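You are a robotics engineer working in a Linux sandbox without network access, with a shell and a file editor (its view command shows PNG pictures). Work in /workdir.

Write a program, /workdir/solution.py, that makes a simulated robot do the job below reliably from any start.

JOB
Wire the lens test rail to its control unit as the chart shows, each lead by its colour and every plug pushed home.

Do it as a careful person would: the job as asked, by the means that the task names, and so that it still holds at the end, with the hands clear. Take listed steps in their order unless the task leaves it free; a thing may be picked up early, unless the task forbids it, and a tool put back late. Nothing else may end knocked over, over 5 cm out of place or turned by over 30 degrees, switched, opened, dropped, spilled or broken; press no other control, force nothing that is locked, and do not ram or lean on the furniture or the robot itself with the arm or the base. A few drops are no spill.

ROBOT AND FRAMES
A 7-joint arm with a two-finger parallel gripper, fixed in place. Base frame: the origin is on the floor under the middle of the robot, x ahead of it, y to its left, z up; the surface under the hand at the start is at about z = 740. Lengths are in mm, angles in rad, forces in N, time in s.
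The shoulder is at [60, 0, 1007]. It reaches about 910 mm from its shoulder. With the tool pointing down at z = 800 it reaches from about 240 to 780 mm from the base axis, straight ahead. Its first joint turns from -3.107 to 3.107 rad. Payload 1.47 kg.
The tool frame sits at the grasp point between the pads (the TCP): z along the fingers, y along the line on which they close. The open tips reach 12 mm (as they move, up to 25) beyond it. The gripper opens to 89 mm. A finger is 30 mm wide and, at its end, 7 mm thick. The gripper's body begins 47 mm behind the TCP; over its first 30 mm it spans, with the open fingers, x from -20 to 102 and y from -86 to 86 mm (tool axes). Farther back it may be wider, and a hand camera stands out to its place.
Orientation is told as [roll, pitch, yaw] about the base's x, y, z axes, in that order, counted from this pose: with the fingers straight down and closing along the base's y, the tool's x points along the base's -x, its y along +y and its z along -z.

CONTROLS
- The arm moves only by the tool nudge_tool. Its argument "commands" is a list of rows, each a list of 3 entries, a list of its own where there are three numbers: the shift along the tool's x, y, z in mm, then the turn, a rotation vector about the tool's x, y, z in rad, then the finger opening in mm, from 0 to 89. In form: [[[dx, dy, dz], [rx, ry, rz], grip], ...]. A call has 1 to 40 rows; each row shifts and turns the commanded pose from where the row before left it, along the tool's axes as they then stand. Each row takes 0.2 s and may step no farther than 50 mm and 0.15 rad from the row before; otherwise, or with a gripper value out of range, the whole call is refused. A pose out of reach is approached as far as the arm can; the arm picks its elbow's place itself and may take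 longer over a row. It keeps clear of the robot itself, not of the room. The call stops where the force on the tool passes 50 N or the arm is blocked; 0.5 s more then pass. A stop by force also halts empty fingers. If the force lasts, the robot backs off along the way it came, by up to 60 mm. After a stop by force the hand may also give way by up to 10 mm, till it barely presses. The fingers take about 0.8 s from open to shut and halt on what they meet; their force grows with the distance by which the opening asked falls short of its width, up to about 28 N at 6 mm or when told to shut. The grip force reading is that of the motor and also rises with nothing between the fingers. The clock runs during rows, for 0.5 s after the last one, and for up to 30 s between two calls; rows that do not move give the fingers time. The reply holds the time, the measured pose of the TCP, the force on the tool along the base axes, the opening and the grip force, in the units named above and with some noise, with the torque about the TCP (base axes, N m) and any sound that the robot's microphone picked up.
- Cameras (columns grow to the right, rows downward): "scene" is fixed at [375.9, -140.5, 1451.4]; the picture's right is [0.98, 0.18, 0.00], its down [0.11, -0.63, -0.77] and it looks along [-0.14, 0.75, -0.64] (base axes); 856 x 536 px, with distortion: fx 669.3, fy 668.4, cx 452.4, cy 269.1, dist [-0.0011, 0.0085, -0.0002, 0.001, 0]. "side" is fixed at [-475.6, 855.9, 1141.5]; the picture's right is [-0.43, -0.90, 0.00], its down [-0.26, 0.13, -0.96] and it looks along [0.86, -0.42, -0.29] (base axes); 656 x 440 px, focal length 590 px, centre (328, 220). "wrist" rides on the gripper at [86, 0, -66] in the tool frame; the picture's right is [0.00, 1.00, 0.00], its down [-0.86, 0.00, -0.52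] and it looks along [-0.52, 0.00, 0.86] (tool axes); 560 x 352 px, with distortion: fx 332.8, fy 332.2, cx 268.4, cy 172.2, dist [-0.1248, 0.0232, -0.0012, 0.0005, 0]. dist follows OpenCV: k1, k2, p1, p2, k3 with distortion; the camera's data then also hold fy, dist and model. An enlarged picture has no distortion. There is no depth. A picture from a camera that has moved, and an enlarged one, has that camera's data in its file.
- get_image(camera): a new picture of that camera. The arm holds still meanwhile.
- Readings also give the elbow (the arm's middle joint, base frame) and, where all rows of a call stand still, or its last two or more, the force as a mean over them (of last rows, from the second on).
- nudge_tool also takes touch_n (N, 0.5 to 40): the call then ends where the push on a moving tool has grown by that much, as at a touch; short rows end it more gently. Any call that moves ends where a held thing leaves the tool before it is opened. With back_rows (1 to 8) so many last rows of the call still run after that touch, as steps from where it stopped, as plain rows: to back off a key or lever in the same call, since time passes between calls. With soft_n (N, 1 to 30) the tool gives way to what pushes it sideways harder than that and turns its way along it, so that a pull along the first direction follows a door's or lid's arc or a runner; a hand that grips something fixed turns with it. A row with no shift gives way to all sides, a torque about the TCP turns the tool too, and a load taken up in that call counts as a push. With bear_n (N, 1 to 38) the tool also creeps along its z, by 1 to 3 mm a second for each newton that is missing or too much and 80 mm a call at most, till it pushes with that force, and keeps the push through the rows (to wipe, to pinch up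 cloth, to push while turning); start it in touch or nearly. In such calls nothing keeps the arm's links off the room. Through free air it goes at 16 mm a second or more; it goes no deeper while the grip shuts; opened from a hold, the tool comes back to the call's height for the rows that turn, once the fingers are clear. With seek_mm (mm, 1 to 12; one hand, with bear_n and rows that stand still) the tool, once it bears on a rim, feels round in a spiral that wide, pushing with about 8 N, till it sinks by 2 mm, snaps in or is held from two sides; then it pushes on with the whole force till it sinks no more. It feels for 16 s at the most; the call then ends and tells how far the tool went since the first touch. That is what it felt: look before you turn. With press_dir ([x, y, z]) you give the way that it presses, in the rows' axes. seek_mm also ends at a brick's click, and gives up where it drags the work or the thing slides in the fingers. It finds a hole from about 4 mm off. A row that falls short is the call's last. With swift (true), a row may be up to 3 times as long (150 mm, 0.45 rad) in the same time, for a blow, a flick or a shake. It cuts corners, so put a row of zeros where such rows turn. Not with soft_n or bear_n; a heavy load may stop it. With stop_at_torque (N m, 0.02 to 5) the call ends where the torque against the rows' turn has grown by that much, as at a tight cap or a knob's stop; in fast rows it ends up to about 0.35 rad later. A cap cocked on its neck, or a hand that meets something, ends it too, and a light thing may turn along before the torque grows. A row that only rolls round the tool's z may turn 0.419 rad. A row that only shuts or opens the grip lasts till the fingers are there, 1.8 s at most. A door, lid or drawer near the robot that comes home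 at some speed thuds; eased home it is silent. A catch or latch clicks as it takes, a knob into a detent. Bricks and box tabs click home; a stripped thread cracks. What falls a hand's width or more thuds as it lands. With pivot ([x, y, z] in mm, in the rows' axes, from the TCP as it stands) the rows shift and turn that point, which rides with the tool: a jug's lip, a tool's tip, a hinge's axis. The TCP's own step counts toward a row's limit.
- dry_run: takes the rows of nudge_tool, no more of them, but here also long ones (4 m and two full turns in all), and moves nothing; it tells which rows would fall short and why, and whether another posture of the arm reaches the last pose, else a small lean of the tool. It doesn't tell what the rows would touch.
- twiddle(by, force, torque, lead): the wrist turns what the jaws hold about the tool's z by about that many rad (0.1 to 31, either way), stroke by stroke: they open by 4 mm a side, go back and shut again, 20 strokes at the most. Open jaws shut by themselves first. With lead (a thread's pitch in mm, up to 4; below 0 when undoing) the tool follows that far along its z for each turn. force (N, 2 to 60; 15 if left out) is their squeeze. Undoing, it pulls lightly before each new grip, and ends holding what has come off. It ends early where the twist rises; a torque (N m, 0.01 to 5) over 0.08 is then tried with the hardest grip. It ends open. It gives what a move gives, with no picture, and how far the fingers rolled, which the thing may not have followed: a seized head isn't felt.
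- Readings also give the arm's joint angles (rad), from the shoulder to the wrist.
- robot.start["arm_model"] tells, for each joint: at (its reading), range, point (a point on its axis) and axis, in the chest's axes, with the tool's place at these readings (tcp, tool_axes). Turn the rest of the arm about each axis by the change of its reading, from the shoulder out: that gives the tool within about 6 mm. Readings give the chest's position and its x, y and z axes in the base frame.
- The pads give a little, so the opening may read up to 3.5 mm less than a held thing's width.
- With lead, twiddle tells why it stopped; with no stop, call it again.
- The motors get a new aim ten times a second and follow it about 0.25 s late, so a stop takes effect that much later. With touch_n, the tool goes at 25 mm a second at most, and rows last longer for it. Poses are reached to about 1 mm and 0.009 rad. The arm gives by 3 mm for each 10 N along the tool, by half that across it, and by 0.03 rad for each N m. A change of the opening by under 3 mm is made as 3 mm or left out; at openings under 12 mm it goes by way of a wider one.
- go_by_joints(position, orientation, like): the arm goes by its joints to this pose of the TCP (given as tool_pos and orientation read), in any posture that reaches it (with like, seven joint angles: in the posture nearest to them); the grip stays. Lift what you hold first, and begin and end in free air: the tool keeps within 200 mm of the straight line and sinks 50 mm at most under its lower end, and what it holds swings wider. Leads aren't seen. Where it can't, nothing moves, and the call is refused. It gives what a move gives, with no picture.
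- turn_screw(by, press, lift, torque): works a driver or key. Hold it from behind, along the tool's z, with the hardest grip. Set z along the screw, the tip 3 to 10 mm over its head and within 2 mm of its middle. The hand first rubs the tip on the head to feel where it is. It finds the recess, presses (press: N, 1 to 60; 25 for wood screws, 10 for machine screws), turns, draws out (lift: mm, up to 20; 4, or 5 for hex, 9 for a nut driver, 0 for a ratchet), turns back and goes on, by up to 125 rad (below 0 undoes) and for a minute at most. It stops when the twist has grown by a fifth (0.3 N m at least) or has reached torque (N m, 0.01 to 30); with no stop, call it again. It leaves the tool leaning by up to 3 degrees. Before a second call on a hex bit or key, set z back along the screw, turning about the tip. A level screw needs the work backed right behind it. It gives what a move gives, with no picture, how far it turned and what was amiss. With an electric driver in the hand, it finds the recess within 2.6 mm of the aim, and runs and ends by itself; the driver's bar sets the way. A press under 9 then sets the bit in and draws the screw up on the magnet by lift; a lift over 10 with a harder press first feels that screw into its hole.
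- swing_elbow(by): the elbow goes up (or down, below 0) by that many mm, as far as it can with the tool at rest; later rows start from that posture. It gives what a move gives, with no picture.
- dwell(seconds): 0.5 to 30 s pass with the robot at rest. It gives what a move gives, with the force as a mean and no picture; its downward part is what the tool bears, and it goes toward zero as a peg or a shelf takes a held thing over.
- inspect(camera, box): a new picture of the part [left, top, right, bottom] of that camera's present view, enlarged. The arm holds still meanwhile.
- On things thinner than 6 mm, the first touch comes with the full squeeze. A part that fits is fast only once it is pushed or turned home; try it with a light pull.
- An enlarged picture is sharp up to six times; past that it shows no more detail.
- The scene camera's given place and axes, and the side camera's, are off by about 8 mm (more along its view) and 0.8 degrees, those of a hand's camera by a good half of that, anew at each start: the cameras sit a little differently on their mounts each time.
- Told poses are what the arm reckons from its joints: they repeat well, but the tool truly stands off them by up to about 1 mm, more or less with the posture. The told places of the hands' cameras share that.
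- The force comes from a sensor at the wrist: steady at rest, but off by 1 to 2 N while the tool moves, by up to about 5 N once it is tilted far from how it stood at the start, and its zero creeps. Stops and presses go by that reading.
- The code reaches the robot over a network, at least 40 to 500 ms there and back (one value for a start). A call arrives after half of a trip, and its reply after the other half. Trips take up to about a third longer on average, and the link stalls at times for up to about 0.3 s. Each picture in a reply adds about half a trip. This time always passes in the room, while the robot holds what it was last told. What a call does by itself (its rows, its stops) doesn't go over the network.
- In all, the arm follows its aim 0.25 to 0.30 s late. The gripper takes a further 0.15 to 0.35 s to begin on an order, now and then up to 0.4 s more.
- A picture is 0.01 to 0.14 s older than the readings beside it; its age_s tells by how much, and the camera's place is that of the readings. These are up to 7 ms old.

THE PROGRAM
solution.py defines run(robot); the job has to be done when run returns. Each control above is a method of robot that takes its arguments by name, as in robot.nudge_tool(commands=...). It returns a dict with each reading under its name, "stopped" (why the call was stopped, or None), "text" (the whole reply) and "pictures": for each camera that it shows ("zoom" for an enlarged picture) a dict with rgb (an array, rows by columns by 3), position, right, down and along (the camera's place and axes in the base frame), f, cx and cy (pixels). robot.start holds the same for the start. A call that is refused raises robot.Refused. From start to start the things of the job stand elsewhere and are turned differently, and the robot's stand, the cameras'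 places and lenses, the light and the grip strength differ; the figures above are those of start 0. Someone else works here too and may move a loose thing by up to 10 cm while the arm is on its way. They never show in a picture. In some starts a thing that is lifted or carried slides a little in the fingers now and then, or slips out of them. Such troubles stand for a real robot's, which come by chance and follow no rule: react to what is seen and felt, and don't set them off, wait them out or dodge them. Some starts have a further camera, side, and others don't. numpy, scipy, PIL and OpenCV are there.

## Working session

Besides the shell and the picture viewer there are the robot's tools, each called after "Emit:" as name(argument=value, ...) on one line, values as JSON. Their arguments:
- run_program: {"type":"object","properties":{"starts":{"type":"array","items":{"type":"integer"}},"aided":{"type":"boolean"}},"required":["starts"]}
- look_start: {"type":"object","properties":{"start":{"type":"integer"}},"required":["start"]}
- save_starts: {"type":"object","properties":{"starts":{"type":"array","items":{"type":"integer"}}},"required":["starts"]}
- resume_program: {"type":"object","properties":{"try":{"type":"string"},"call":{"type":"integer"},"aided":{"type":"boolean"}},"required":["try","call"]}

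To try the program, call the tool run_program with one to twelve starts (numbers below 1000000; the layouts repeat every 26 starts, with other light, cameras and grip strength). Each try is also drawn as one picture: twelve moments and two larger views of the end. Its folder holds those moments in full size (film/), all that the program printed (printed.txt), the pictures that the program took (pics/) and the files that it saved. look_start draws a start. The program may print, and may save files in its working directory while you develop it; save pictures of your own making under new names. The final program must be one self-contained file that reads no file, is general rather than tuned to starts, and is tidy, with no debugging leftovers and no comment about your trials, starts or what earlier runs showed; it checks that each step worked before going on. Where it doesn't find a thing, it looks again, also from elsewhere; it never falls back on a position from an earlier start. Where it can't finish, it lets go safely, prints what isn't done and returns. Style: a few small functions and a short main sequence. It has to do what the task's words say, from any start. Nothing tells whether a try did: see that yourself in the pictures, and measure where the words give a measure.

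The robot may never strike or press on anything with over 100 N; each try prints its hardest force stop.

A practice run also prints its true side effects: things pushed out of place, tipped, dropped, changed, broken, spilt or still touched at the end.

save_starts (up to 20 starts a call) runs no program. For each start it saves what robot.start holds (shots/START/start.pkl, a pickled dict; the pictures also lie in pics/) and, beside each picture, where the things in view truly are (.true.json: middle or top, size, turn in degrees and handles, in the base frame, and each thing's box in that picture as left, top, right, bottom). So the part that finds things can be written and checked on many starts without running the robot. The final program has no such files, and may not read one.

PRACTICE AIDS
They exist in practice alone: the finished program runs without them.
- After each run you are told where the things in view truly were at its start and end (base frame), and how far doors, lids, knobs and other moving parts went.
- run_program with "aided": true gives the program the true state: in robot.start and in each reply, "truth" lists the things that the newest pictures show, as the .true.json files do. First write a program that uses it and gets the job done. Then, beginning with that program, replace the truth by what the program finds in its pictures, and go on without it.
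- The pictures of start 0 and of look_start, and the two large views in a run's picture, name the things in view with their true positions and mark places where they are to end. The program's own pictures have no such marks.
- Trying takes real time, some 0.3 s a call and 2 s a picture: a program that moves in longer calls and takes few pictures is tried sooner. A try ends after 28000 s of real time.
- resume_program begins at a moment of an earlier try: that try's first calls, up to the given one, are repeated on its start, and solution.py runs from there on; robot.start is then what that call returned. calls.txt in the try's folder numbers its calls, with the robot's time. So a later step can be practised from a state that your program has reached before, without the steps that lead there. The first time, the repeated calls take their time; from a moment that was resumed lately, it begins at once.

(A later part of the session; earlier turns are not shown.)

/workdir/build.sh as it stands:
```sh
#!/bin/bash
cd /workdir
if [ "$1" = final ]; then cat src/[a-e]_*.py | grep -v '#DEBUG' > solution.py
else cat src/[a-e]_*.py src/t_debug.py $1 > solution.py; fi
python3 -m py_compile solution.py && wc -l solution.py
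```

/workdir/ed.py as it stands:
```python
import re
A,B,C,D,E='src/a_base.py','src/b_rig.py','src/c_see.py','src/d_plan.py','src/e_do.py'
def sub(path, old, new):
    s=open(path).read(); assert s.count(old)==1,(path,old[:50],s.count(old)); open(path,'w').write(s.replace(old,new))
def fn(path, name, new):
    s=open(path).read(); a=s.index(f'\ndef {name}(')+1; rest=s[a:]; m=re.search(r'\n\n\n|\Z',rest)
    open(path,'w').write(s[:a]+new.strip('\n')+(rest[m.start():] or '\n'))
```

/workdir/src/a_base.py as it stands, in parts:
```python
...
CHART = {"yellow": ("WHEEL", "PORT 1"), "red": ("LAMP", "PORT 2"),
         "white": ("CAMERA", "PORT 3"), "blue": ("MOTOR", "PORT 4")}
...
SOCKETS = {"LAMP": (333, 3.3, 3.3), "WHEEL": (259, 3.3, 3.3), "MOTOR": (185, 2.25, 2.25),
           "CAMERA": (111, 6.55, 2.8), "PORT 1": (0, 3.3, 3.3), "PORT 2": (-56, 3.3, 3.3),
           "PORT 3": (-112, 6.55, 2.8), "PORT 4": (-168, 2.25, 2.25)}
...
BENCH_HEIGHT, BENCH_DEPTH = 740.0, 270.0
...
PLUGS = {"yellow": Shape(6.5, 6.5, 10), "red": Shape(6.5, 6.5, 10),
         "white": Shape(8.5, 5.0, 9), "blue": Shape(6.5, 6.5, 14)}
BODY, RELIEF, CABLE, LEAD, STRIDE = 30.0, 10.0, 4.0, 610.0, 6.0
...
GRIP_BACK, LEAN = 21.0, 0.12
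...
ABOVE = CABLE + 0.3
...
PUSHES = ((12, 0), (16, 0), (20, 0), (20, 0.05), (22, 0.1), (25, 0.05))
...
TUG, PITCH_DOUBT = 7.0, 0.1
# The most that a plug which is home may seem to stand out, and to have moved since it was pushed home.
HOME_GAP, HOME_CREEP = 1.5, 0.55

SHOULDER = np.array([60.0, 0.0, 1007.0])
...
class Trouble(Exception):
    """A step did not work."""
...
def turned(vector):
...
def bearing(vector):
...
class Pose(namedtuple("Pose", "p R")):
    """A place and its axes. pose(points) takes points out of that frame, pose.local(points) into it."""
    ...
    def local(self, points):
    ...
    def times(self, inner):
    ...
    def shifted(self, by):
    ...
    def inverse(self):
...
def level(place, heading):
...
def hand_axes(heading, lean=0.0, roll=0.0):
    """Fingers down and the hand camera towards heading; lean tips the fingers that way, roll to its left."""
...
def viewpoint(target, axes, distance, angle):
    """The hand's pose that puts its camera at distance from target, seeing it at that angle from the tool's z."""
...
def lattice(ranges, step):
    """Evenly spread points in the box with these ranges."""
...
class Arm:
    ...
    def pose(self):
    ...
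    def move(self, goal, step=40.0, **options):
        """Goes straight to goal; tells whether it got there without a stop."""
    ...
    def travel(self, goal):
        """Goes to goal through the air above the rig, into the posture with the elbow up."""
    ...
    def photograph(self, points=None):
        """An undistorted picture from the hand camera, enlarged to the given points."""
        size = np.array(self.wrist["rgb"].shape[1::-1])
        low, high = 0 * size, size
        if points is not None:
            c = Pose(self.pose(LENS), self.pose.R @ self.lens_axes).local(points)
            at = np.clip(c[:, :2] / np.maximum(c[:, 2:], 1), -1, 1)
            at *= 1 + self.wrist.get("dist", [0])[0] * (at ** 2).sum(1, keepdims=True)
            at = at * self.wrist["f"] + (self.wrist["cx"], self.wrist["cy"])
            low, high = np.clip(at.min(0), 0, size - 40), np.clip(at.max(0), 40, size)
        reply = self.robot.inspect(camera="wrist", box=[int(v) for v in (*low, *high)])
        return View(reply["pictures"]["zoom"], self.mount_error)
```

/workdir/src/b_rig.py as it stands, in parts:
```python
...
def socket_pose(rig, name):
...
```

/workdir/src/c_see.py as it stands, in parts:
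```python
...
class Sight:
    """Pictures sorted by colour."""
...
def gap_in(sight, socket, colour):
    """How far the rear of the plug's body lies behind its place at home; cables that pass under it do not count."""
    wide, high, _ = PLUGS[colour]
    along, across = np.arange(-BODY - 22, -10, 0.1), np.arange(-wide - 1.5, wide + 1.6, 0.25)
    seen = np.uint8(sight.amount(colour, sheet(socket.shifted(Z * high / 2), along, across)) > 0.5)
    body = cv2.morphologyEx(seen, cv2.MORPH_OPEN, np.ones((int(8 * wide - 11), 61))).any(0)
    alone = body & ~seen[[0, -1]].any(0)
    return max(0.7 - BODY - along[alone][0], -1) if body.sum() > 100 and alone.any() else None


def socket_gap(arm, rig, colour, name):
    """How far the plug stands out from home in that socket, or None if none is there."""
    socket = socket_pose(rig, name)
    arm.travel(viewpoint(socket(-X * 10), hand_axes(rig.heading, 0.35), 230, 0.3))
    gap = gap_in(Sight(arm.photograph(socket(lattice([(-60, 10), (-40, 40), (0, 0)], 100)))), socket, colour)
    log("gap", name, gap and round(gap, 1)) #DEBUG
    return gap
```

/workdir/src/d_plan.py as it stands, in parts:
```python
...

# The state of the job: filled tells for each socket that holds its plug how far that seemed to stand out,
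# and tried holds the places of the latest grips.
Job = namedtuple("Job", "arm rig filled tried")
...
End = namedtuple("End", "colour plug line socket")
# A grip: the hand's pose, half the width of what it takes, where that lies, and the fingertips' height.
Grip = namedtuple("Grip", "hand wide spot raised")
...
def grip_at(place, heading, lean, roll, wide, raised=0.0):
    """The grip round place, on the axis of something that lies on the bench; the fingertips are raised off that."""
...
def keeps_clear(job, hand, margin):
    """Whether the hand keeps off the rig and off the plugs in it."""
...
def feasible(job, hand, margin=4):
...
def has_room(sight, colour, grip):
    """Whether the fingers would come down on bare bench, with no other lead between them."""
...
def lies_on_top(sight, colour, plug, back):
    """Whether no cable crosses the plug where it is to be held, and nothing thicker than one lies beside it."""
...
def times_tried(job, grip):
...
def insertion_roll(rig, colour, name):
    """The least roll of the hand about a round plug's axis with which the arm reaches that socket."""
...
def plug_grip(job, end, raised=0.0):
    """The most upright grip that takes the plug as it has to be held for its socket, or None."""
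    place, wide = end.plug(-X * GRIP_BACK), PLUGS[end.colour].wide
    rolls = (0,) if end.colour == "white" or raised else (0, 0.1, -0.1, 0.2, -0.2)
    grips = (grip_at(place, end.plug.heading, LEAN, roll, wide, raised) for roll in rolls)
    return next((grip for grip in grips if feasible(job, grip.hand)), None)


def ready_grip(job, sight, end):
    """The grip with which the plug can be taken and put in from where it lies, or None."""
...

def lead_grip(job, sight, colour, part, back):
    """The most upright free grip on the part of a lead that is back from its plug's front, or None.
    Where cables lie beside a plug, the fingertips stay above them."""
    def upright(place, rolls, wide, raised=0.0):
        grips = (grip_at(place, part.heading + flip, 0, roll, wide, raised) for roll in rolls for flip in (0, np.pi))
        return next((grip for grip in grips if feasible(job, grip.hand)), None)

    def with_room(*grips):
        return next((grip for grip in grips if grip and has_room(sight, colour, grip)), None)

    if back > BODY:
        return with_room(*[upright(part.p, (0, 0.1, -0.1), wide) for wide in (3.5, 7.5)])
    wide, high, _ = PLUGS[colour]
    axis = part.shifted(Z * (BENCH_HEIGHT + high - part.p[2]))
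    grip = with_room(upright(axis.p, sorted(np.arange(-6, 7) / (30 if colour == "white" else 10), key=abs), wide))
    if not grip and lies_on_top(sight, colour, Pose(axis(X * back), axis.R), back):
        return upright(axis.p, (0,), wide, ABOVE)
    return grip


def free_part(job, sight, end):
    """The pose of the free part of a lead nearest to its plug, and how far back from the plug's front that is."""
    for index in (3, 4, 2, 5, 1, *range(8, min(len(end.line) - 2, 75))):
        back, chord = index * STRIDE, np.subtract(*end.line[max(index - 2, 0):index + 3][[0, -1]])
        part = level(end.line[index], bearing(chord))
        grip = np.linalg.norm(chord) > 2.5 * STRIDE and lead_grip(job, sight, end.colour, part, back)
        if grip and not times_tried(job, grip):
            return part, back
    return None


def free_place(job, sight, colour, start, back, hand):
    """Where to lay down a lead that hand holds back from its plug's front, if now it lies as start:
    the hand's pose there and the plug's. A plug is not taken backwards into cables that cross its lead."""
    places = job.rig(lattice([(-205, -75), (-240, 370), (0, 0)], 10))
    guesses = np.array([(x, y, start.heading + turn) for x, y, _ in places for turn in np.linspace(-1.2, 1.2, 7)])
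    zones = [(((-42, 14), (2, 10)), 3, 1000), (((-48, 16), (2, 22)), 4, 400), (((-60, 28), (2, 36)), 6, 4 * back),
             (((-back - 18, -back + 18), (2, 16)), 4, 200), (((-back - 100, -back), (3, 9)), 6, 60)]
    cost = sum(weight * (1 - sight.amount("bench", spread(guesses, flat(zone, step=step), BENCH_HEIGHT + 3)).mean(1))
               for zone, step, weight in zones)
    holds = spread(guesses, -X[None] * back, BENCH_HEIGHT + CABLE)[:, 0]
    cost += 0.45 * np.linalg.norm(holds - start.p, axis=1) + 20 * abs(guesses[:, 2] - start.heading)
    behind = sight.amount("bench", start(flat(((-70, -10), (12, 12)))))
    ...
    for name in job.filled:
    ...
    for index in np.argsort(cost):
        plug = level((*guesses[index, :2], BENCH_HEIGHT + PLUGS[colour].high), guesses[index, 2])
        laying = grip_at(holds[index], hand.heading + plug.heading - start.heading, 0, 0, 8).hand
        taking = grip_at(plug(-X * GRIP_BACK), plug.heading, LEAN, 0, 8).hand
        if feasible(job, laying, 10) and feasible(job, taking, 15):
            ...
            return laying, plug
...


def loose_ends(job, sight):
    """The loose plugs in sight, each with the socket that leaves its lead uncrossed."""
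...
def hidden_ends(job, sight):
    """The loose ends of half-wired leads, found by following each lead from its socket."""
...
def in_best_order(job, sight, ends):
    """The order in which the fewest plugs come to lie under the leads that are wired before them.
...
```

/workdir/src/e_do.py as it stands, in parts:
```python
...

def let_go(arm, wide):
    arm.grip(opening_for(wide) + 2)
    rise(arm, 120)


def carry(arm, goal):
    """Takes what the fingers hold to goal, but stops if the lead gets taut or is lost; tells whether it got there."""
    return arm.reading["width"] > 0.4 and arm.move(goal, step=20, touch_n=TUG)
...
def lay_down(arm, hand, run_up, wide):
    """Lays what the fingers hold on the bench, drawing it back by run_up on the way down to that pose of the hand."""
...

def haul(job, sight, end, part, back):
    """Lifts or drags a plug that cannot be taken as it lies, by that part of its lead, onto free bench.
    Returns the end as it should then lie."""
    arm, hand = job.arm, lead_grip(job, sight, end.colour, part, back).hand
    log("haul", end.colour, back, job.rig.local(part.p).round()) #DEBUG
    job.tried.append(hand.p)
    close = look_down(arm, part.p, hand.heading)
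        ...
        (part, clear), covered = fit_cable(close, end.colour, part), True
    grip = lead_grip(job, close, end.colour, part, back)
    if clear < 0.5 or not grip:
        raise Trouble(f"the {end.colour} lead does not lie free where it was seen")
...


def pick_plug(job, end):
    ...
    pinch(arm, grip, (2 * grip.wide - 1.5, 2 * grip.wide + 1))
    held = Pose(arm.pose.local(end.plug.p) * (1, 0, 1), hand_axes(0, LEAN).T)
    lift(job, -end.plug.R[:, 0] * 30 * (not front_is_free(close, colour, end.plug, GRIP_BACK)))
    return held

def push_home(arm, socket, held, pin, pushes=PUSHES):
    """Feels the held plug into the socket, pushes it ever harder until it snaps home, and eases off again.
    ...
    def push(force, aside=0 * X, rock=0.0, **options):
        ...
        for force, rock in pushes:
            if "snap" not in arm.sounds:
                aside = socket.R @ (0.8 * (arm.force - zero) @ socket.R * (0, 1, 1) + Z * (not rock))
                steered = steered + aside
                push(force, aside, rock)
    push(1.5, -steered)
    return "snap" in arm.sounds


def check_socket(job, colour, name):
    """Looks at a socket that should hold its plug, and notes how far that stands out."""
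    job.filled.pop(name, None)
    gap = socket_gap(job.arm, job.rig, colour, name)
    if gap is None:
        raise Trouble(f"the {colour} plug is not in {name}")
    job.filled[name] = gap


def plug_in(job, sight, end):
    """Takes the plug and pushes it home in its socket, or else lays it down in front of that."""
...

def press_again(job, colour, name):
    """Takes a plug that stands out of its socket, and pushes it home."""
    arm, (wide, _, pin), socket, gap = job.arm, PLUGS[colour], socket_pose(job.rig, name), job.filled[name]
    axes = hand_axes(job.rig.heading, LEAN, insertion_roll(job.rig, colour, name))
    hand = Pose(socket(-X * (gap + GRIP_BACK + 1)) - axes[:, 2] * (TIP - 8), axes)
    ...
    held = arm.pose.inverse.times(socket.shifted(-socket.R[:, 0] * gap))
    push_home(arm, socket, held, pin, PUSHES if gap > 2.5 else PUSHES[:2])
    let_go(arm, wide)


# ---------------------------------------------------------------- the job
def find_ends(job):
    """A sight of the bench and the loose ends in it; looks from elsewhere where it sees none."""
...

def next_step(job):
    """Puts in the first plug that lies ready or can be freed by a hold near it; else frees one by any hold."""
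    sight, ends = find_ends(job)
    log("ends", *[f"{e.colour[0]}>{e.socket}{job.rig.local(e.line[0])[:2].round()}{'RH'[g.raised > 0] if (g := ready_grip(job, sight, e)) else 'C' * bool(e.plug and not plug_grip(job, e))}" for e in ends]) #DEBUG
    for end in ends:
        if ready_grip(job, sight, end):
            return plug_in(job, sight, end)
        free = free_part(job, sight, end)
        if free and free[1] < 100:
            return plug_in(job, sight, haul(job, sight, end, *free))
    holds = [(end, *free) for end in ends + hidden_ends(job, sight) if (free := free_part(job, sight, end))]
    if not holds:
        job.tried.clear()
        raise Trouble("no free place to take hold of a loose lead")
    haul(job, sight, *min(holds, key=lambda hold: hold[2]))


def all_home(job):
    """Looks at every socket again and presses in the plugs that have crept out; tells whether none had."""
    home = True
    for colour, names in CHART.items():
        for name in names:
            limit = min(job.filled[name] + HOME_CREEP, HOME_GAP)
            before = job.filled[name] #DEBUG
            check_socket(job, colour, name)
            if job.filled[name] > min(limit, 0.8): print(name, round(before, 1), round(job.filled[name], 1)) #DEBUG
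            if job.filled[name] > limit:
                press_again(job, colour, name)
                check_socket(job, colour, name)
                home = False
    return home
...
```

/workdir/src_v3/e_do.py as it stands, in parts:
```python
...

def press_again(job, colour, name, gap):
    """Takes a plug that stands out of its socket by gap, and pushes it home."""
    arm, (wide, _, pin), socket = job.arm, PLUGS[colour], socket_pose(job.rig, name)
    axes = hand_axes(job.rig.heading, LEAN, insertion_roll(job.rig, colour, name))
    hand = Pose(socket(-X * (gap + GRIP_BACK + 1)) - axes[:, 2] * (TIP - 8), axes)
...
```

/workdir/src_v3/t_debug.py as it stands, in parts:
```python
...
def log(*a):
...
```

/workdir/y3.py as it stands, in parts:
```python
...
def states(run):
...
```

View /workdir/view/m.jpg

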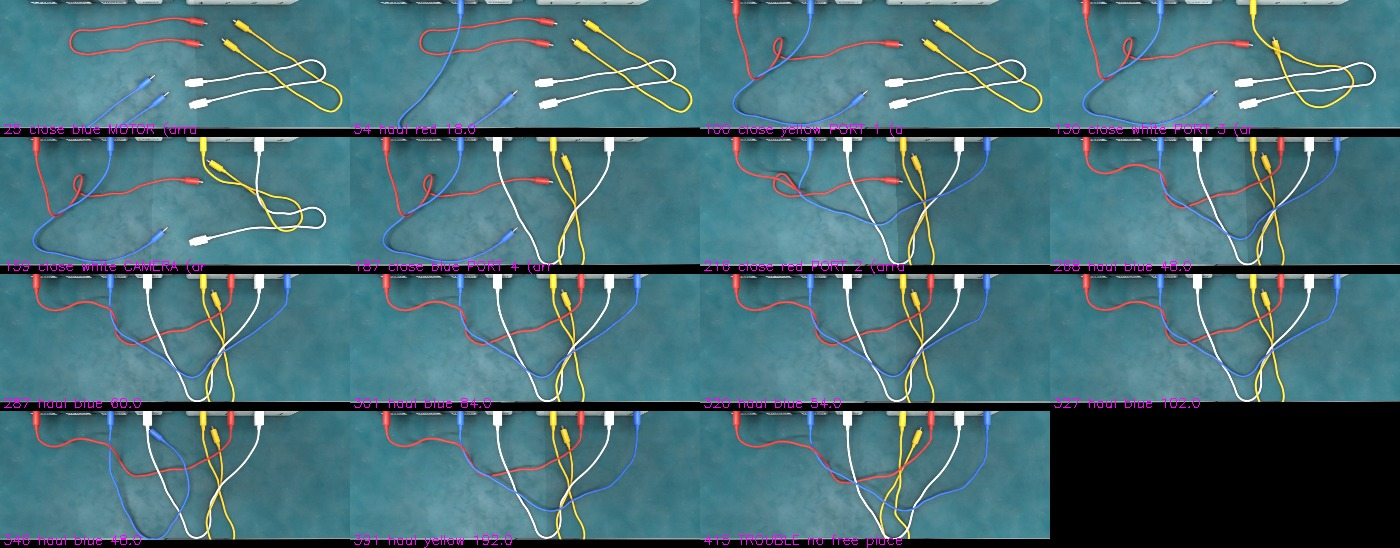

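```bash
cd /workdir; cp -r src src_v4; cat > p1.py <<'EOF'
from ed import *
sub(A,"""            low, high = np.clip(at.min(0), 0, size - 40), np.clip(at.max(0), 40, size)
""","""            low = np.clip(at.min(0), 0, size - 40)
            high = np.clip(at.max(0), low + 40, size)
""")
sub(A,"""# The most that a plug which is home may seem to stand out, and to have moved since it was pushed home.
HOME_GAP, HOME_CREEP = 1.5, 0.55
""","""# How far a plug that is home may seem to stand out, and to have moved since it was pushed home.
HOME_GAP, HOME_CREEP = 0.8, 0.55
""")
sub(C,"""    body = cv2.morphologyEx(seen, cv2.MORPH_OPEN, np.ones((int(8 * wide - 11), 61))).any(0)
""","""    solid = cv2.morphologyEx(seen, cv2.MORPH_CLOSE, np.ones((17, 1)), borderValue=0)
    body = cv2.morphologyEx(solid | seen, cv2.MORPH_OPEN, np.ones((int(8 * wide - 11), 61))).any(0)
""")
fn(C,"socket_gap",'''
def socket_gap(arm, rig, colour, name):
    """How far the plug stands out from home in that socket, or None if none is there from either of two sides."""
    socket = socket_pose(rig, name)
    for lean, angle in ((0.35, 0.3), (0.6, 0.35)):
        arm.travel(viewpoint(socket(-X * 10), hand_axes(rig.heading, lean), 230, angle))
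        gap = gap_in(Sight(arm.photograph(socket(lattice([(-60, 10), (-40, 40), (0, 0)], 100)))), socket, colour)
        log("gap", name, gap and round(gap, 1)) #DEBUG
        if gap is not None:
            return gap
    return None
''')
sub(D,"""# A grip: the hand's pose""","""# A place to take hold of a lead: its pose, how far back from the plug's front it is, and whether cables crowd it.
Hold = namedtuple("Hold", "part back crowded")
# A grip: the hand's pose""")
sub(D,"""    grips = (grip_at(place, end.plug.heading, LEAN, roll, wide, raised) for roll in rolls)
""","""    grips = (grip_at(place, end.plug.heading, LEAN / 2 if raised else LEAN, roll, wide, raised) for roll in rolls)
""")
fn(D,"lead_grip",'''
def lead_grip(job, sight, colour, hold):
    """The most upright free grip for that hold on a lead, or None.
    Where cables lie beside a plug, the fingertips stay above them."""
    def upright(place, wide, most_lean, most_roll, raised=0.0):
        tilts = sorted(lattice([(0, most_lean), (-most_roll, most_roll)], 0.1), key=lambda tilt: abs(tilt) @ (0.6, 1))
        grips = (grip_at(place, hold.part.heading + flip, *tilt, wide, raised)
                 for tilt in tilts if abs(tilt) @ (0.6, 1) < 0.61 for flip in (0, np.pi))
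        return next((grip for grip in grips if feasible(job, grip.hand)), None)

    def with_room(*grips):
        return next((grip for grip in grips if grip and has_room(sight, colour, grip)), None)

    if hold.back > BODY:
        return with_room(*[upright(hold.part.p, wide, 0.1, 0.1) for wide in (3.5, 7.5)])
    wide, high, _ = PLUGS[colour]
    axis = hold.part.shifted(Z * (BENCH_HEIGHT + high - hold.part.p[2]))
    low = upright(axis.p, wide, 0.6, 0.2 if colour == "white" else 0.6)
    if not low or with_room(low):
        return low
    if hold.crowded or lies_on_top(sight, colour, Pose(axis(X * hold.back), axis.R), hold.back):
        return upright(axis.p, wide, 0.1, 0, ABOVE) or (low if hold.crowded else None)
    return None
''')
fn(D,"free_part",'''
def effort(hold):
    return hold.back + 130 * hold.crowded


def best_hold(job, sight, end):
    """The untried hold on a lead that is nearest to its plug, or None."""
    on_plug, on_cable = (3, 4, 2, 5, 1), range(8, min(len(end.line) - 2, 75))
    options = [(index, False) for index in (*on_plug, *on_cable)] + [(index, True) for index in on_plug[:3] if end.plug]
    for index, crowded in sorted(options, key=lambda option: max(option[0], 5) * STRIDE + 130 * option[1]):
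        chord = np.subtract(*end.line[max(index - 2, 0):index + 3][[0, -1]])
        hold = Hold(level(end.line[index], bearing(chord)), index * STRIDE, crowded)
        grip = np.linalg.norm(chord) > 2.5 * STRIDE and lead_grip(job, sight, end.colour, hold)
        if grip and not times_tried(job, grip):
            return hold
    return None
''')
sub(D,"""        laying = grip_at(holds[index], hand.heading + plug.heading - start.heading, 0, 0, 8).hand
""","""        laying = grip_at(holds[index], hand.heading + plug.heading - start.heading, np.arcsin(hand.R[2, 0]), 0, 8).hand
""")
sub(E,'''def haul(job, sight, end, part, back):
    """Lifts or drags a plug that cannot be taken as it lies, by that part of its lead, onto free bench.
    Returns the end as it should then lie."""
    arm, hand = job.arm, lead_grip(job, sight, end.colour, part, back).hand
    log("haul", end.colour, back, job.rig.local(part.p).round()) #DEBUG
''','''def haul(job, sight, end, hold):
    """Lifts or drags a plug that cannot be taken as it lies, by that hold on its lead, onto free bench.
    Returns the end as it should then lie."""
    arm, hand, (part, back, _) = job.arm, lead_grip(job, sight, end.colour, hold).hand, hold
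    log("haul", end.colour, back, hold.crowded, job.rig.local(part.p).round(), hand.R[2, :2].round(2)) #DEBUG
''')
sub(E,"""    grip = lead_grip(job, close, end.colour, part, back)
""","""    grip = lead_grip(job, close, end.colour, hold._replace(part=part))
""")
sub(E,"""    held = Pose(arm.pose.local(end.plug.p) * (1, 0, 1), hand_axes(0, LEAN).T)
""","""    lean = np.arcsin(end.plug.R[:, 0] @ grip.hand.R[:, 2])
    held = Pose(arm.pose.local(end.plug.p) * (1, 0, 1), hand_axes(0, lean).T)
""")
sub(E,"""            if "snap" not in arm.sounds:
                aside = socket.R @ (0.8 * (arm.force - zero) @ socket.R * (0, 1, 1) + Z * (not rock))
                steered = steered + aside
                push(force, aside, rock)
""","""            aside = socket.R @ (0.8 * (arm.force - zero) @ socket.R * (0, 1, 1) + Z * (not rock))
            steered = steered + aside
            if push(force, aside, rock) > pin + 6 or "snap" in arm.sounds:
                break
""")
fn(E,"check_socket",'''
def check_socket(job, colour, name):
    """How far the plug stands out from a socket that should hold it; one that does not counts as empty again."""
    gap = socket_gap(job.arm, job.rig, colour, name)
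    if gap is None:
        job.filled.pop(name, None)
        raise Trouble(f"the {colour} plug is not in {name}")
    return gap
''')
sub(E,"""                let_go(arm, wide)
                return check_socket(job, end.colour, end.socket)
            arm.move(arm.pose.shifted(-inward * (pin + 20)), step=4)
    lay_down(arm, spare, 0 * X, wide)
    check_socket(job, end.colour, end.socket)
""","""                let_go(arm, wide)
                break
            arm.move(arm.pose.shifted(-inward * (pin + 20)), step=4)
    if not arm.opening:
        lay_down(arm, spare, 0 * X, wide)
    job.filled[end.socket] = min(check_socket(job, end.colour, end.socket) + HOME_CREEP, HOME_GAP)
""")
sub(E,'''def press_again(job, colour, name):
    """Takes a plug that stands out of its socket, and pushes it home."""
    arm, (wide, _, pin), socket, gap = job.arm, PLUGS[colour], socket_pose(job.rig, name), job.filled[name]
''','''def press_again(job, colour, name, gap):
    """Takes a plug that stands out of its socket by gap, and pushes it home."""
    arm, (wide, _, pin), socket = job.arm, PLUGS[colour], socket_pose(job.rig, name)
''')
sub(E,"""    push_home(arm, socket, held, pin, PUSHES if gap > 2.5 else PUSHES[:2])
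    let_go(arm, wide)
""","""    push_home(arm, socket, held, pin, PUSHES if gap > 2.5 else PUSHES[:2])
    let_go(arm, wide)
    job.filled[name] = min(check_socket(job, colour, name) + HOME_CREEP, 2.5)
""")
fn(E,"next_step",'''
def next_step(job):
    """Frees a plug that lies where the hand cannot get at it, before more leads hem it in. Else puts in the first plug
    that lies ready or can be freed by a hold near it; else frees one by any hold."""
    sight, ends = find_ends(job)
    log("ends", *[f"{e.colour[0]}>{e.socket}{job.rig.local(e.line[0])[:2].round()}{'RH'[g.raised > 0] if (g := ready_grip(job, sight, e)) else 'C' * bool(e.plug and not plug_grip(job, e))}" for e in ends]) #DEBUG
    for end in ends:
        if end.plug and not plug_grip(job, end) and (hold := best_hold(job, sight, end)):
            return haul(job, sight, end, hold)
    for end in ends:
        if ready_grip(job, sight, end):
            return plug_in(job, sight, end)
        if (hold := best_hold(job, sight, end)) and effort(hold) < 100:
            return plug_in(job, sight, haul(job, sight, end, hold))
    holds = [(end, hold) for end in ends + hidden_ends(job, sight) if (hold := best_hold(job, sight, end))]
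    if not holds:
        job.tried.clear()
        raise Trouble("no free place to take hold of a loose lead")
    return haul(job, sight, *min(holds, key=lambda option: effort(option[1])))
''')
fn(E,"all_home",'''
def all_home(job):
    """Looks at every socket again and presses in the plugs that have crept out; tells whether none had."""
    home = True
    for colour, names in CHART.items():
        for name in names:
            gap = check_socket(job, colour, name)
            if gap > job.filled[name]:
                print(name, round(job.filled[name], 1), round(gap, 1)) #DEBUG
                press_again(job, colour, name, gap)
                home = False
    return home
''')
sub(D,"""filled tells for each socket that holds its plug how far that seemed to stand out,""","""filled tells for each socket that holds its plug how far that may seem to stand out,""")
EOF
python3 p1.py && ./build.sh && python3 y2.py
```

```text
1154 solution.py
019_start3 CA:0.8 LP:0.1 MR:0.4 P1:-0.0 P2:0.1 P3:0.5 P4:-0.1 WL:0.2
019_start4 CA:-0.3 LP:-0.5 MR:N,-0.4 P1:-0.6 P2:-0.8 P3:-0.3 P4:-0.8 WL:-0.5
019_start9 MR:N P4:N,N
021_start10 CA:0.4,0.2 LP:-0.2,-0.3 MR:-0.1,-0.2 P1:-0.0,-0.0 P2:-0.2,-0.2 P3:0.2,0.3 P4:-0.2,-0.3 WL:2.6,-0.3
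021_start11 CA:0.4 LP:-0.2 MR:-0.1 P1:1.4 P2:0.4 P3:1.1 P4:0.3 WL:0.3
021_start4 CA:0.1 LP:-0.8 MR:-0.4 P1:-0.5 P2:-0.3 P3:-0.0 P4:-0.3 WL:-0.3
021_start9 CA:-0.1 LP:-0.7 MR:-0.3 P1:-0.3 P2:-0.3 P3:0.2 P4:-0.5 WL:-0.4
022_start52 CA:0.3,0.2,0.1 LP:-0.2,-0.0,-0.2 MR:-0.1,-0.1,-0.1 P1:-0.3,0.5,-0.1,-0.3 P2:0.2,0.1,0.2 P3:0.3,0.5,0.2 P4:0.2,-0.0,0.2 WL:0.3,-0.0,0.2
022_start53 CA:0.1,0.1 LP:0.1,-0.3 MR:-0.4,-0.2 P1:-0.5,-0.1 P2:-1.0,-1.0 P3:-0.1,0.1 P4:-0.2,-0.5 WL:-0.2,0.1
022_start54 CA:0.3,0.1 LP:-0.3,-0.4 MR:-0.2,-0.4 P1:-0.3,-0.3 P2:-0.3,-0.7 P3:-0.0,-0.1 P4:-0.4,-0.4 WL:-0.4,-0.4
022_start57 CA:-0.0,0.1 LP:0.3,-0.0 MR:-0.2,-0.5 P1:-0.1,-0.3 P2:-0.4,-0.3 P3:N,-0.1,-0.0 P4:-0.4,-0.4 WL:-0.4,-0.1
022_start58 CA:0.4 LP:-0.2 MR:0.2 P1:-0.0 P3:0.4 P4:-0.2 WL:-0.3
022_start59 CA:0.2,0.2,0.1,0.1 LP:-0.3,0.9,0.7,0.8,-0.0,-0.0 MR:-0.4,-0.2,-0.0,-0.1 P1:0.2,0.1,0.3,0.3 P2:-0.2,-0.2,-0.2,-0.1 P3:0.1,-0.0,0.3,0.4 P4:-0.2,-0.1,-0.3,-0.4 WL:-0.3,0.1,0.4,0.3
023_start60 CA:0.1,0.5 LP:-0.0,0.1 MR:-0.0,0.1 P1:0.2,0.5 P2:0.2,-0.1 P3:0.7,0.5 P4:0.4,0.2 WL:0.6,0.5
023_start64 CA:0.3 LP:-0.1 MR:-0.0 P2:0.1 P3:0.3 P4:-0.0 WL:N,N,N,N
023_start65 CA:1.7,1.6,0.3,0.4 LP:-0.2,-0.4,-0.4 MR:-0.1,-0.0,-0.1 P1:-0.1,0.2,-0.1 P2:-0.0,-0.1,-0.1 P3:0.4,0.5,0.7 P4:0.2,0.1,0.2 WL:-0.2,-0.1,-0.2
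023_start66 CA:-0.0,0.3 LP:-0.4,-0.3 MR:-0.3,-0.2 P1:-0.1,0.2 P2:0.2,-0.0 P3:0.5,0.4 P4:0.2,0.2 WL:-0.2,-0.4
023_start67 CA:0.4,0.3,0.2 LP:-0.5,-0.5,-0.5 MR:-0.3,-0.4,-0.3 P1:-0.1,-0.1,-0.2 P2:-0.1,-0.0,-0.0 P3:0.1,0.2,-0.0 P4:-0.3,-0.3,-0.1 WL:-0.1,1.0,-0.6,-0.3
023_start68 CA:0.2,0.1 LP:N,-0.2,-0.2 MR:-0.3,-0.1 P1:-0.2,-0.6 P2:-0.3,-0.4 P3:-0.1,-0.0 P4:-0.2,-0.5 WL:-0.3,0.1
023_start84 CA:0.4,0.3 LP:0.1,0.1 MR:0.1,-0.1 P1:-0.1,-0.0 P2:0.1,-0.0 P3:1.2,0.9 P4:-0.1,0.2 WL:-0.2,-0.1
023_start85 CA:-0.1 LP:-0.3 MR:-0.6 P1:0.1 P2:-0.5 P3:-0.1 P4:-0.5,-0.5
```

```bash
cd /workdir; cat > y5.py <<'EOF'
import sys,pickle,time
from y3 import *
if sys.argv[1]=="home":
  for run in sorted(glob.glob("runs/02[1-3]*")):
    p,R,err=pickle.load(open(f"{run}/rig.pkl","rb")); rig=Pose(p,R); bad=[]
    for colour,names in CHART.items():
      for name in names:
        job=Job(None,rig,{k:0 for k in SOCKETS if k!=name},deque())
        for lean,raised in ((.12,0),(.12,ABOVE),(.06,ABOVE)):
          for slide in (0,1.5,3):
            plug=level((0,0,740+PLUGS[colour].high),0); g=grip_at(plug(-X*(GRIP_BACK-slide)),0,lean,0,PLUGS[colour].wide,raised)
            held=g.hand.inverse.times(plug); seated=socket_pose(rig,name).times(Pose(0*X,turned(X*insertion_roll(rig,colour,name))))
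            if not keeps_clear(job,seated.times(held.inverse),1.5): bad.append((name[:1]+name[-1],lean,int(raised),slide)); break
    print(run[5:],bad)
else:
  for run in sys.argv[1:]:
    for n,job,sight in states("runs/"+run):
        t=time.time(); out=f"{run[-2:]} {n}"
        for e in in_best_order(job,sight,loose_ends(job,sight)):
            g=ready_grip(job,sight,e); c=not plug_grip(job,e)
            if g: continue
            h=best_hold(job,sight,e); out+=f" {e.colour[0]}>{e.socket[0]+e.socket[-1]}{'C' if c else 'X'}"
            if h: g=lead_grip(job,sight,e.colour,h); out+=f"{h.back:.0f}{'!'*h.crowded}{'h'*(g.raised>0)}{g.hand.R[2,:2].round(1)}"
        if ">" in out: print(out,round(time.time()-t,1))
EOF
python3 y5.py home | cut -c1-250 | head -5; python3 y5.py 023_start85 023_start64 022_start58
```

```text
021_start10 [('WL', 0.06, 4, 3), ('LP', 0.06, 4, 3), ('CA', 0.06, 4, 3), ('MR', 0.06, 4, 3)]
021_start11 [('WL', 0.06, 4, 3), ('LP', 0.06, 4, 3), ('CA', 0.06, 4, 3), ('MR', 0.06, 4, 3)]
021_start4 [('WL', 0.06, 4, 3), ('LP', 0.06, 4, 3), ('CA', 0.06, 4, 3), ('MR', 0.06, 4, 3)]
021_start9 [('WL', 0.06, 4, 3), ('LP', 0.06, 4, 3), ('CA', 0.06, 4, 3), ('MR', 0.06, 4, 3)]
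022_start52 [('WL', 0.06, 4, 3), ('LP', 0.06, 4, 3), ('CA', 0.06, 4, 3), ('MR', 0.06, 4, 3)]
85 25 r>LPC18[0.1 0.4] 1.8
85 54 r>LPC18[ 0.  -0.4] 1.9
85 130 y>WLX54[0. 0.] 1.4
85 159 y>WLX30h[0.1 0. ] 1.3
85 187 y>WLC18[0.2 0. ] 0.9
85 216 y>WLC18[0.2 0. ] 0.6
85 247 y>WLC 0.5
85 254 y>WLC 0.5
85 261 y>WLC 0.5
85 268 y>WLC 0.5
85 287 y>WLC168[0. 0.] 0.4
85 294 y>WLC168[0. 0.] 0.4
85 301 y>WLC168[0. 0.] 0.4
85 320 y>WLC168[0. 0.] 0.4
85 327 y>WLC168[0. 0.] 0.4
85 346 b>P4C30[0.2 0.1] y>WLC180[0. 0.] 0.8
85 391 y>WLC192[0. 0.] 0.5
85 411 y>WLC18[ 0.6 -0.1] 0.3
85 415 y>WLC18[ 0.6 -0.1] 0.3
64 25 y>P1C 2.5
64 53 y>P1C 2.3
64 80 y>P1C 2.0
64 109 y>P1C 2.2
64 138 y>P1C 2.0
64 166 y>P1C b>P4X48[0. 0.] 1.4
64 212 y>P1C 1.1
64 234 y>P1C y>WLC48[0.1 0.1] 0.8
64 238 y>P1C y>WLC48[0.1 0.1] 0.9
64 260 y>P1C 0.9
64 283 y>P1C y>WLX48[0. 0.] 0.9
64 322 y>P1C y>WLX48[0. 0.] 0.9
64 346 y>P1C 0.9
64 367 y>P1C 0.8
64 390 y>P1C y>WLX18!h[0. 0.] 0.9
58 25 y>P1C18[ 0.  -0.3] 2.6
58 55 y>P1C18[ 0.  -0.3] 2.3
58 83 y>P1C18[ 0.  -0.3] 1.8
58 111 y>P1C18[ 0.  -0.3] 1.4
58 212 r>P2C48[0.1 0. ] 0.6
58 240 r>P2X48[0.1 0. ] 0.3
58 335 r>P2X6h[0. 0.] 0.3
```

```bash
cd /workdir; ./build.sh
```

```text
1154 solution.py
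```

Emit:
run_program(starts=[95,96,97,98,99,100,101,102,103,107])

```text
start 95: the program ran to its end; ended at 610 s after 316 calls; force stops 0; side effects: none; picture: runs/028_start95/film.png
truly, at the start (base frame, mm): yellow lead middle [520.0, 337.0, 742.0]; yellow plug middle [366.0, 371.0, 746.0], turned 69.0 degrees; yellow plug middle [383.0, 416.0, 746.0], turned 69.0 degrees; red lead middle [167.0, 645.0, 742.0]; red plug middle [251.0, 513.0, 746.0], turned -137.0 degrees; red plug middle [288.0, 546.0, 746.0], turned -152.0 degrees; white lead middle [270.0, 250.0, 729.0]; white plug middle [214.0, 395.0, 745.0], turned 12.0 degrees; white plug middle [261.0, 405.0, 745.0], turned 11.0 degrees; blue lead middle [235.0, 623.0, 743.0]; blue plug middle [310.0, 495.0, 746.0], turned -127.0 degrees; blue plug middle [362.0, 510.0, 746.0], turned -142.0 degrees
truly, at the end (base frame, mm): yellow lead middle [215.0, 481.0, 757.0]; yellow plug middle [217.0, 674.0, 788.0], turned -45.0 degrees; yellow plug middle [400.0, 491.0, 788.0], turned -45.0 degrees; red lead middle [240.0, 558.0, 762.0]; red plug middle [439.0, 451.0, 788.0], turned -46.0 degrees; red plug middle [164.0, 726.0, 788.0], turned -45.0 degrees; white lead middle [300.0, 388.0, 761.0]; white plug middle [321.0, 569.0, 788.0], turned -45.0 degrees; white plug middle [479.0, 411.0, 788.0], turned -45.0 degrees; blue lead middle [315.0, 418.0, 769.0]; blue plug middle [520.0, 373.0, 788.0], turned -45.0 degrees; blue plug middle [271.0, 623.0, 788.0], turned -45.0 degrees
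All four leads are wired and every plug is home.

start 96: the program ran to its end; ended at 907 s after 507 calls; force stops 0; side effects: none; picture: runs/028_start96/film.png
truly, at the start (base frame, mm): yellow lead middle [466.0, 43.0, 742.0]; yellow plug middle [468.0, 201.0, 746.0], turned -10.0 degrees; yellow plug middle [516.0, 192.0, 746.0], turned -10.0 degrees; red lead middle [474.0, 514.0, 743.0]; red plug middle [477.0, 356.0, 746.0], turned -170.0 degrees; red plug middle [525.0, 365.0, 746.0], turned -170.0 degrees; white lead middle [341.0, 70.0, 742.0]; white plug middle [339.0, 227.0, 745.0], turned -8.0 degrees; white plug middle [387.0, 221.0, 745.0], turned -8.0 degrees; blue lead middle [388.0, 500.0, 743.0]; blue plug middle [311.0, 359.0, 746.0], turned 159.0 degrees; blue plug middle [356.0, 344.0, 746.0], turned 160.0 degrees
truly, at the end (base frame, mm): yellow lead middle [391.0, 333.0, 761.0]; yellow plug middle [530.0, 473.0, 788.0], turned -90.0 degrees; yellow plug middle [530.0, 214.0, 788.0], turned -91.0 degrees; red lead middle [429.0, 350.0, 782.0]; red plug middle [530.0, 158.0, 788.0], turned -91.0 degrees; red plug middle [530.0, 547.0, 788.0], turned 91.0 degrees; white lead middle [386.0, 213.0, 758.0]; white plug middle [529.0, 325.0, 787.0], turned -90.0 degrees; white plug middle [529.0, 102.0, 787.0], turned -90.0 degrees; blue lead middle [498.0, 262.0, 786.0]; blue plug middle [532.0, 46.0, 788.0], turned -91.0 degrees; blue plug middle [532.0, 399.0, 788.0], turned -90.0 degrees
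Trying again: the fingers did not take what they should
Trying again: the fingers did not take what they should
PORT 1 0.8 1.9
MOTOR -0.4 0.3
PORT 3 0.8 1.0
All four leads are wired and every plug is home.

start 97: the program ran to its end; ended at 603 s after 315 calls; force stops 0; side effects: none; picture: runs/028_start97/film.png
truly, at the start (base frame, mm): yellow lead middle [472.0, 341.0, 742.0]; yellow plug middle [360.0, 429.0, 746.0], turned 65.0 degrees; yellow plug middle [380.0, 473.0, 746.0], turned 65.0 degrees; red lead middle [179.0, 685.0, 742.0]; red plug middle [241.0, 540.0, 746.0], turned -148.0 degrees; red plug middle [282.0, 565.0, 746.0], turned -148.0 degrees; white lead middle [518.0, 147.0, 742.0]; white plug middle [396.0, 247.0, 745.0], turned 42.0 degrees; white plug middle [432.0, 279.0, 745.0], turned 42.0 degrees; blue lead middle [139.0, 569.0, 742.0]; blue plug middle [203.0, 422.0, 746.0], turned -148.0 degrees; blue plug middle [244.0, 448.0, 746.0], turned -148.0 degrees
truly, at the end (base frame, mm): yellow lead middle [284.0, 466.0, 771.0]; yellow plug middle [252.0, 638.0, 788.0], turned -45.0 degrees; yellow plug middle [435.0, 455.0, 789.0], turned -45.0 degrees; red lead middle [259.0, 491.0, 774.0]; red plug middle [474.0, 416.0, 788.0], turned 134.0 degrees; red plug middle [200.0, 691.0, 788.0], turned -45.0 degrees; white lead middle [340.0, 348.0, 758.0]; white plug middle [357.0, 534.0, 788.0], turned -45.0 degrees; white plug middle [514.0, 376.0, 788.0], turned -45.0 degrees; blue lead middle [342.0, 375.0, 761.0]; blue plug middle [556.0, 338.0, 788.0], turned -45.0 degrees; blue plug middle [306.0, 588.0, 788.0], turned -45.0 degrees
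All four leads are wired and every plug is home.

start 98: the program ran to its end; ended at 697 s after 344 calls; force stops 0; side effects: none; picture: runs/028_start98/film.png
truly, at the start (base frame, mm): yellow lead middle [464.0, 219.0, 742.0]; yellow plug middle [397.0, 362.0, 746.0], turned 16.0 degrees; yellow plug middle [443.0, 375.0, 746.0], turned 16.0 degrees; red lead middle [210.0, 641.0, 742.0]; red plug middle [305.0, 515.0, 746.0], turned -134.0 degrees; red plug middle [338.0, 550.0, 746.0], turned -134.0 degrees; white lead middle [350.0, 193.0, 739.0]; white plug middle [266.0, 327.0, 745.0], turned 23.0 degrees; white plug middle [310.0, 346.0, 745.0], turned 23.0 degrees; blue lead middle [79.0, 515.0, 742.0]; blue plug middle [229.0, 460.0, 746.0], turned -101.0 degrees; blue plug middle [239.0, 507.0, 746.0], turned -101.0 degrees
truly, at the end (base frame, mm): yellow lead middle [223.0, 479.0, 757.0]; yellow plug middle [217.0, 674.0, 788.0], turned -45.0 degrees; yellow plug middle [400.0, 491.0, 788.0], turned -45.0 degrees; red lead middle [237.0, 504.0, 764.0]; red plug middle [439.0, 451.0, 788.0], turned -46.0 degrees; red plug middle [165.0, 726.0, 788.0], turned -45.0 degrees; white lead middle [303.0, 385.0, 759.0]; white plug middle [321.0, 568.0, 787.0], turned -44.0 degrees; white plug middle [479.0, 411.0, 788.0], turned -45.0 degrees; blue lead middle [293.0, 434.0, 765.0]; blue plug middle [520.0, 373.0, 788.0], turned -45.0 degrees; blue plug middle [271.0, 623.0, 788.0], turned -45.0 degrees
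Trying again: the red lead does not lie free where it was seen
Trying again: the red lead does not lie free where it was seen
All four leads are wired and every plug is home.

start 99: the program ran to its end; ended at 818 s after 486 calls; force stops 2, the hardest at 50 N; side effects: none; picture: runs/028_start99/film.png
truly, at the start (base frame, mm): yellow lead middle [485.0, -22.0, 742.0]; yellow plug middle [455.0, 133.0, 746.0], turned 2.0 degrees; yellow plug middle [503.0, 135.0, 746.0], turned 2.0 degrees; red lead middle [438.0, 510.0, 742.0]; red plug middle [466.0, 355.0, 746.0], turned -161.0 degrees; red plug middle [511.0, 370.0, 746.0], turned -161.0 degrees; white lead middle [360.0, -45.0, 742.0]; white plug middle [319.0, 107.0, 745.0], turned 6.0 degrees; white plug middle [367.0, 112.0, 745.0], turned 6.0 degrees; blue lead middle [352.0, 375.0, 742.0]; blue plug middle [314.0, 220.0, 746.0], turned 175.0 degrees; blue plug middle [361.0, 215.0, 746.0], turned 175.0 degrees
truly, at the end (base frame, mm): yellow lead middle [455.0, 277.0, 758.0]; yellow plug middle [530.0, 423.0, 787.0], turned -90.0 degrees; yellow plug middle [530.0, 164.0, 788.0], turned -90.0 degrees; red lead middle [424.0, 292.0, 765.0]; red plug middle [529.0, 108.0, 789.0], turned -88.0 degrees; red plug middle [530.0, 497.0, 788.0], turned -89.0 degrees; white lead middle [387.0, 156.0, 758.0]; white plug middle [530.0, 275.0, 788.0], turned -90.0 degrees; white plug middle [529.0, 52.0, 788.0], turned -90.0 degrees; blue lead middle [417.0, 200.0, 768.0]; blue plug middle [532.0, -4.0, 788.0], turned 90.0 degrees; blue plug middle [532.0, 349.0, 788.0], turned -90.0 degrees
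Looking for the rig again: a viewpoint is out of reach
Looking for the rig again: a viewpoint is out of reach
Trying again: the blue plug is not in MOTOR
CAMERA 0.8 0.9
WHEEL 0.8 0.9
All four leads are wired and every plug is home.

start 100: the program ran to its end; ended at 646 s after 317 calls; force stops 0; side effects: none; picture: runs/028_start100/film.png
truly, at the start (base frame, mm): yellow lead middle [325.0, 288.0, 746.0]; yellow plug middle [207.0, 379.0, 747.0], turned -123.0 degrees; yellow plug middle [236.0, 420.0, 746.0], turned -144.0 degrees; red lead middle [50.0, 654.0, 742.0]; red plug middle [122.0, 513.0, 746.0], turned -144.0 degrees; red plug middle [161.0, 541.0, 746.0], turned -144.0 degrees; white lead middle [341.0, 282.0, 744.0]; white plug middle [186.0, 290.0, 745.0], turned 80.0 degrees; white plug middle [191.0, 337.0, 745.0], turned 78.0 degrees; blue lead middle [-27.0, 427.0, 734.0]; blue plug middle [117.0, 357.0, 746.0], turned -105.0 degrees; blue plug middle [129.0, 403.0, 746.0], turned -105.0 degrees
truly, at the end (base frame, mm): yellow lead middle [219.0, 401.0, 769.0]; yellow plug middle [146.0, 603.0, 788.0], turned 136.0 degrees; yellow plug middle [329.0, 420.0, 788.0], turned -44.0 degrees; red lead middle [163.0, 472.0, 769.0]; red plug middle [369.0, 380.0, 788.0], turned -45.0 degrees; red plug middle [93.0, 655.0, 787.0], turned -45.0 degrees; white lead middle [268.0, 321.0, 764.0]; white plug middle [251.0, 498.0, 788.0], turned -44.0 degrees; white plug middle [408.0, 341.0, 788.0], turned -46.0 degrees; blue lead middle [235.0, 341.0, 761.0]; blue plug middle [449.0, 303.0, 788.0], turned -45.0 degrees; blue plug middle [200.0, 552.0, 788.0], turned -44.0 degrees
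All four leads are wired and every plug is home.

start 101: the program ran to its end; ended at 600 s after 288 calls; force stops 0; side effects: none; picture: runs/028_start101/film.png
truly, at the start (base frame, mm): yellow lead middle [386.0, 250.0, 743.0]; yellow plug middle [304.0, 384.0, 746.0], turned 23.0 degrees; yellow plug middle [349.0, 404.0, 746.0], turned 21.0 degrees; red lead middle [97.0, 636.0, 742.0]; red plug middle [173.0, 498.0, 747.0], turned -143.0 degrees; red plug middle [211.0, 527.0, 746.0], turned -143.0 degrees; white lead middle [334.0, 207.0, 742.0]; white plug middle [224.0, 321.0, 745.0], turned 36.0 degrees; white plug middle [264.0, 347.0, 745.0], turned 32.0 degrees; blue lead middle [127.0, 503.0, 742.0]; blue plug middle [226.0, 437.0, 746.0], turned -164.0 degrees; blue plug middle [272.0, 450.0, 746.0], turned -164.0 degrees
truly, at the end (base frame, mm): yellow lead middle [211.0, 432.0, 764.0]; yellow plug middle [182.0, 638.0, 788.0], turned -44.0 degrees; yellow plug middle [364.0, 455.0, 788.0], turned -45.0 degrees; red lead middle [191.0, 477.0, 763.0]; red plug middle [404.0, 416.0, 789.0], turned -46.0 degrees; red plug middle [129.0, 691.0, 788.0], turned -45.0 degrees; white lead middle [251.0, 369.0, 760.0]; white plug middle [286.0, 534.0, 788.0], turned -45.0 degrees; white plug middle [444.0, 376.0, 788.0], turned -45.0 degrees; blue lead middle [272.0, 403.0, 768.0]; blue plug middle [235.0, 588.0, 788.0], turned -45.0 degrees; blue plug middle [485.0, 338.0, 788.0], turned -45.0 degrees
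All four leads are wired and every plug is home.

start 102: the program ran to its end; ended at 682 s after 343 calls; force stops 0; side effects: none; picture: runs/028_start102/film.png
truly, at the start (base frame, mm): yellow lead middle [416.0, 278.0, 742.0]; yellow plug middle [276.0, 358.0, 746.0], turned 43.0 degrees; yellow plug middle [312.0, 390.0, 746.0], turned 43.0 degrees; red lead middle [112.0, 566.0, 742.0]; red plug middle [249.0, 487.0, 746.0], turned -111.0 degrees; red plug middle [266.0, 532.0, 746.0], turned -111.0 degrees; white lead middle [413.0, 91.0, 742.0]; white plug middle [342.0, 231.0, 745.0], turned 18.0 degrees; white plug middle [388.0, 246.0, 745.0], turned 18.0 degrees; blue lead middle [13.0, 513.0, 742.0]; blue plug middle [131.0, 404.0, 746.0], turned -124.0 degrees; blue plug middle [158.0, 444.0, 746.0], turned -124.0 degrees
truly, at the end (base frame, mm): yellow lead middle [220.0, 405.0, 759.0]; yellow plug middle [217.0, 603.0, 788.0], turned -45.0 degrees; yellow plug middle [400.0, 420.0, 788.0], turned -45.0 degrees; red lead middle [226.0, 439.0, 762.0]; red plug middle [439.0, 380.0, 788.0], turned -45.0 degrees; red plug middle [164.0, 655.0, 788.0], turned -45.0 degrees; white lead middle [304.0, 313.0, 760.0]; white plug middle [321.0, 498.0, 788.0], turned -45.0 degrees; white plug middle [479.0, 341.0, 788.0], turned -45.0 degrees; blue lead middle [301.0, 343.0, 763.0]; blue plug middle [520.0, 303.0, 788.0], turned -45.0 degrees; blue plug middle [271.0, 552.0, 788.0], turned -45.0 degrees
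Trying again: the blue plug does not lie free where it was expected
All four leads are wired and every plug is home.

start 103: the program ran to its end; ended at 748 s after 457 calls; force stops 0; side effects: none; picture: runs/028_start103/film.png
truly, at the start (base frame, mm): yellow lead middle [472.0, 106.0, 743.0]; yellow plug middle [343.0, 200.0, 747.0], turned 38.0 degrees; yellow plug middle [398.0, 250.0, 746.0], turned 37.0 degrees; red lead middle [106.0, 628.0, 742.0]; red plug middle [182.0, 490.0, 746.0], turned -143.0 degrees; red plug middle [220.0, 519.0, 746.0], turned -143.0 degrees; white lead middle [345.0, 200.0, 742.0]; white plug middle [203.0, 270.0, 745.0], turned 54.0 degrees; white plug middle [231.0, 309.0, 745.0], turned 54.0 degrees; blue lead middle [74.0, 499.0, 742.0]; blue plug middle [164.0, 398.0, 746.0], turned -161.0 degrees; blue plug middle [209.0, 413.0, 746.0], turned -162.0 degrees
truly, at the end (base frame, mm): yellow lead middle [182.0, 372.0, 757.0]; yellow plug middle [181.0, 568.0, 788.0], turned -45.0 degrees; yellow plug middle [364.0, 385.0, 787.0], turned -45.0 degrees; red lead middle [199.0, 458.0, 777.0]; red plug middle [129.0, 620.0, 788.0], turned -45.0 degrees; red plug middle [404.0, 345.0, 788.0], turned -46.0 degrees; white lead middle [263.0, 284.0, 759.0]; white plug middle [286.0, 463.0, 788.0], turned -45.0 degrees; white plug middle [444.0, 305.0, 788.0], turned -45.0 degrees; blue lead middle [266.0, 306.0, 761.0]; blue plug middle [485.0, 268.0, 788.0], turned -46.0 degrees; blue plug middle [235.0, 517.0, 788.0], turned -45.0 degrees
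Trying again: the yellow plug does not lie free where it was expected
Trying again: the red plug does not lie free where it was expected
Trying again: the red plug does not lie free where it was expected
Trying again: the red plug does not lie free where it was expected
Trying again: the red plug does not lie free where it was expected
MOTOR 0.2 0.4
All four leads are wired and every plug is home.

start 107: the program ran to its end; ended at 572 s after 309 calls; force stops 0; side effects: none; picture: runs/028_start107/film.png
truly, at the start (base frame, mm): yellow lead middle [392.0, 318.0, 742.0]; yellow plug middle [293.0, 440.0, 746.0], turned 30.0 degrees; yellow plug middle [334.0, 464.0, 746.0], turned 30.0 degrees; red lead middle [109.0, 641.0, 742.0]; red plug middle [226.0, 535.0, 746.0], turned -123.0 degrees; red plug middle [252.0, 576.0, 746.0], turned -123.0 degrees; white lead middle [289.0, 328.0, 742.0]; white plug middle [168.0, 429.0, 745.0], turned 41.0 degrees; white plug middle [204.0, 461.0, 745.0], turned 41.0 degrees; blue lead middle [-33.0, 651.0, 742.0]; blue plug middle [95.0, 555.0, 746.0], turned -119.0 degrees; blue plug middle [117.0, 597.0, 746.0], turned -117.0 degrees
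truly, at the end (base frame, mm): yellow lead middle [200.0, 507.0, 761.0]; yellow plug middle [181.0, 709.0, 788.0], turned -44.0 degrees; yellow plug middle [364.0, 526.0, 788.0], turned -45.0 degrees; red lead middle [188.0, 553.0, 765.0]; red plug middle [404.0, 487.0, 788.0], turned -45.0 degrees; red plug middle [129.0, 761.0, 788.0], turned -44.0 degrees; white lead middle [269.0, 421.0, 760.0]; white plug middle [286.0, 604.0, 789.0], turned -45.0 degrees; white plug middle [444.0, 447.0, 788.0], turned -45.0 degrees; blue lead middle [262.0, 456.0, 762.0]; blue plug middle [485.0, 409.0, 788.0], turned -45.0 degrees; blue plug middle [235.0, 658.0, 788.0], turned -45.0 degrees
Trying again: the fingers came down on something
Trying again: the white plug does not lie free where it was expected
All four leads are wired and every plug is home.
```

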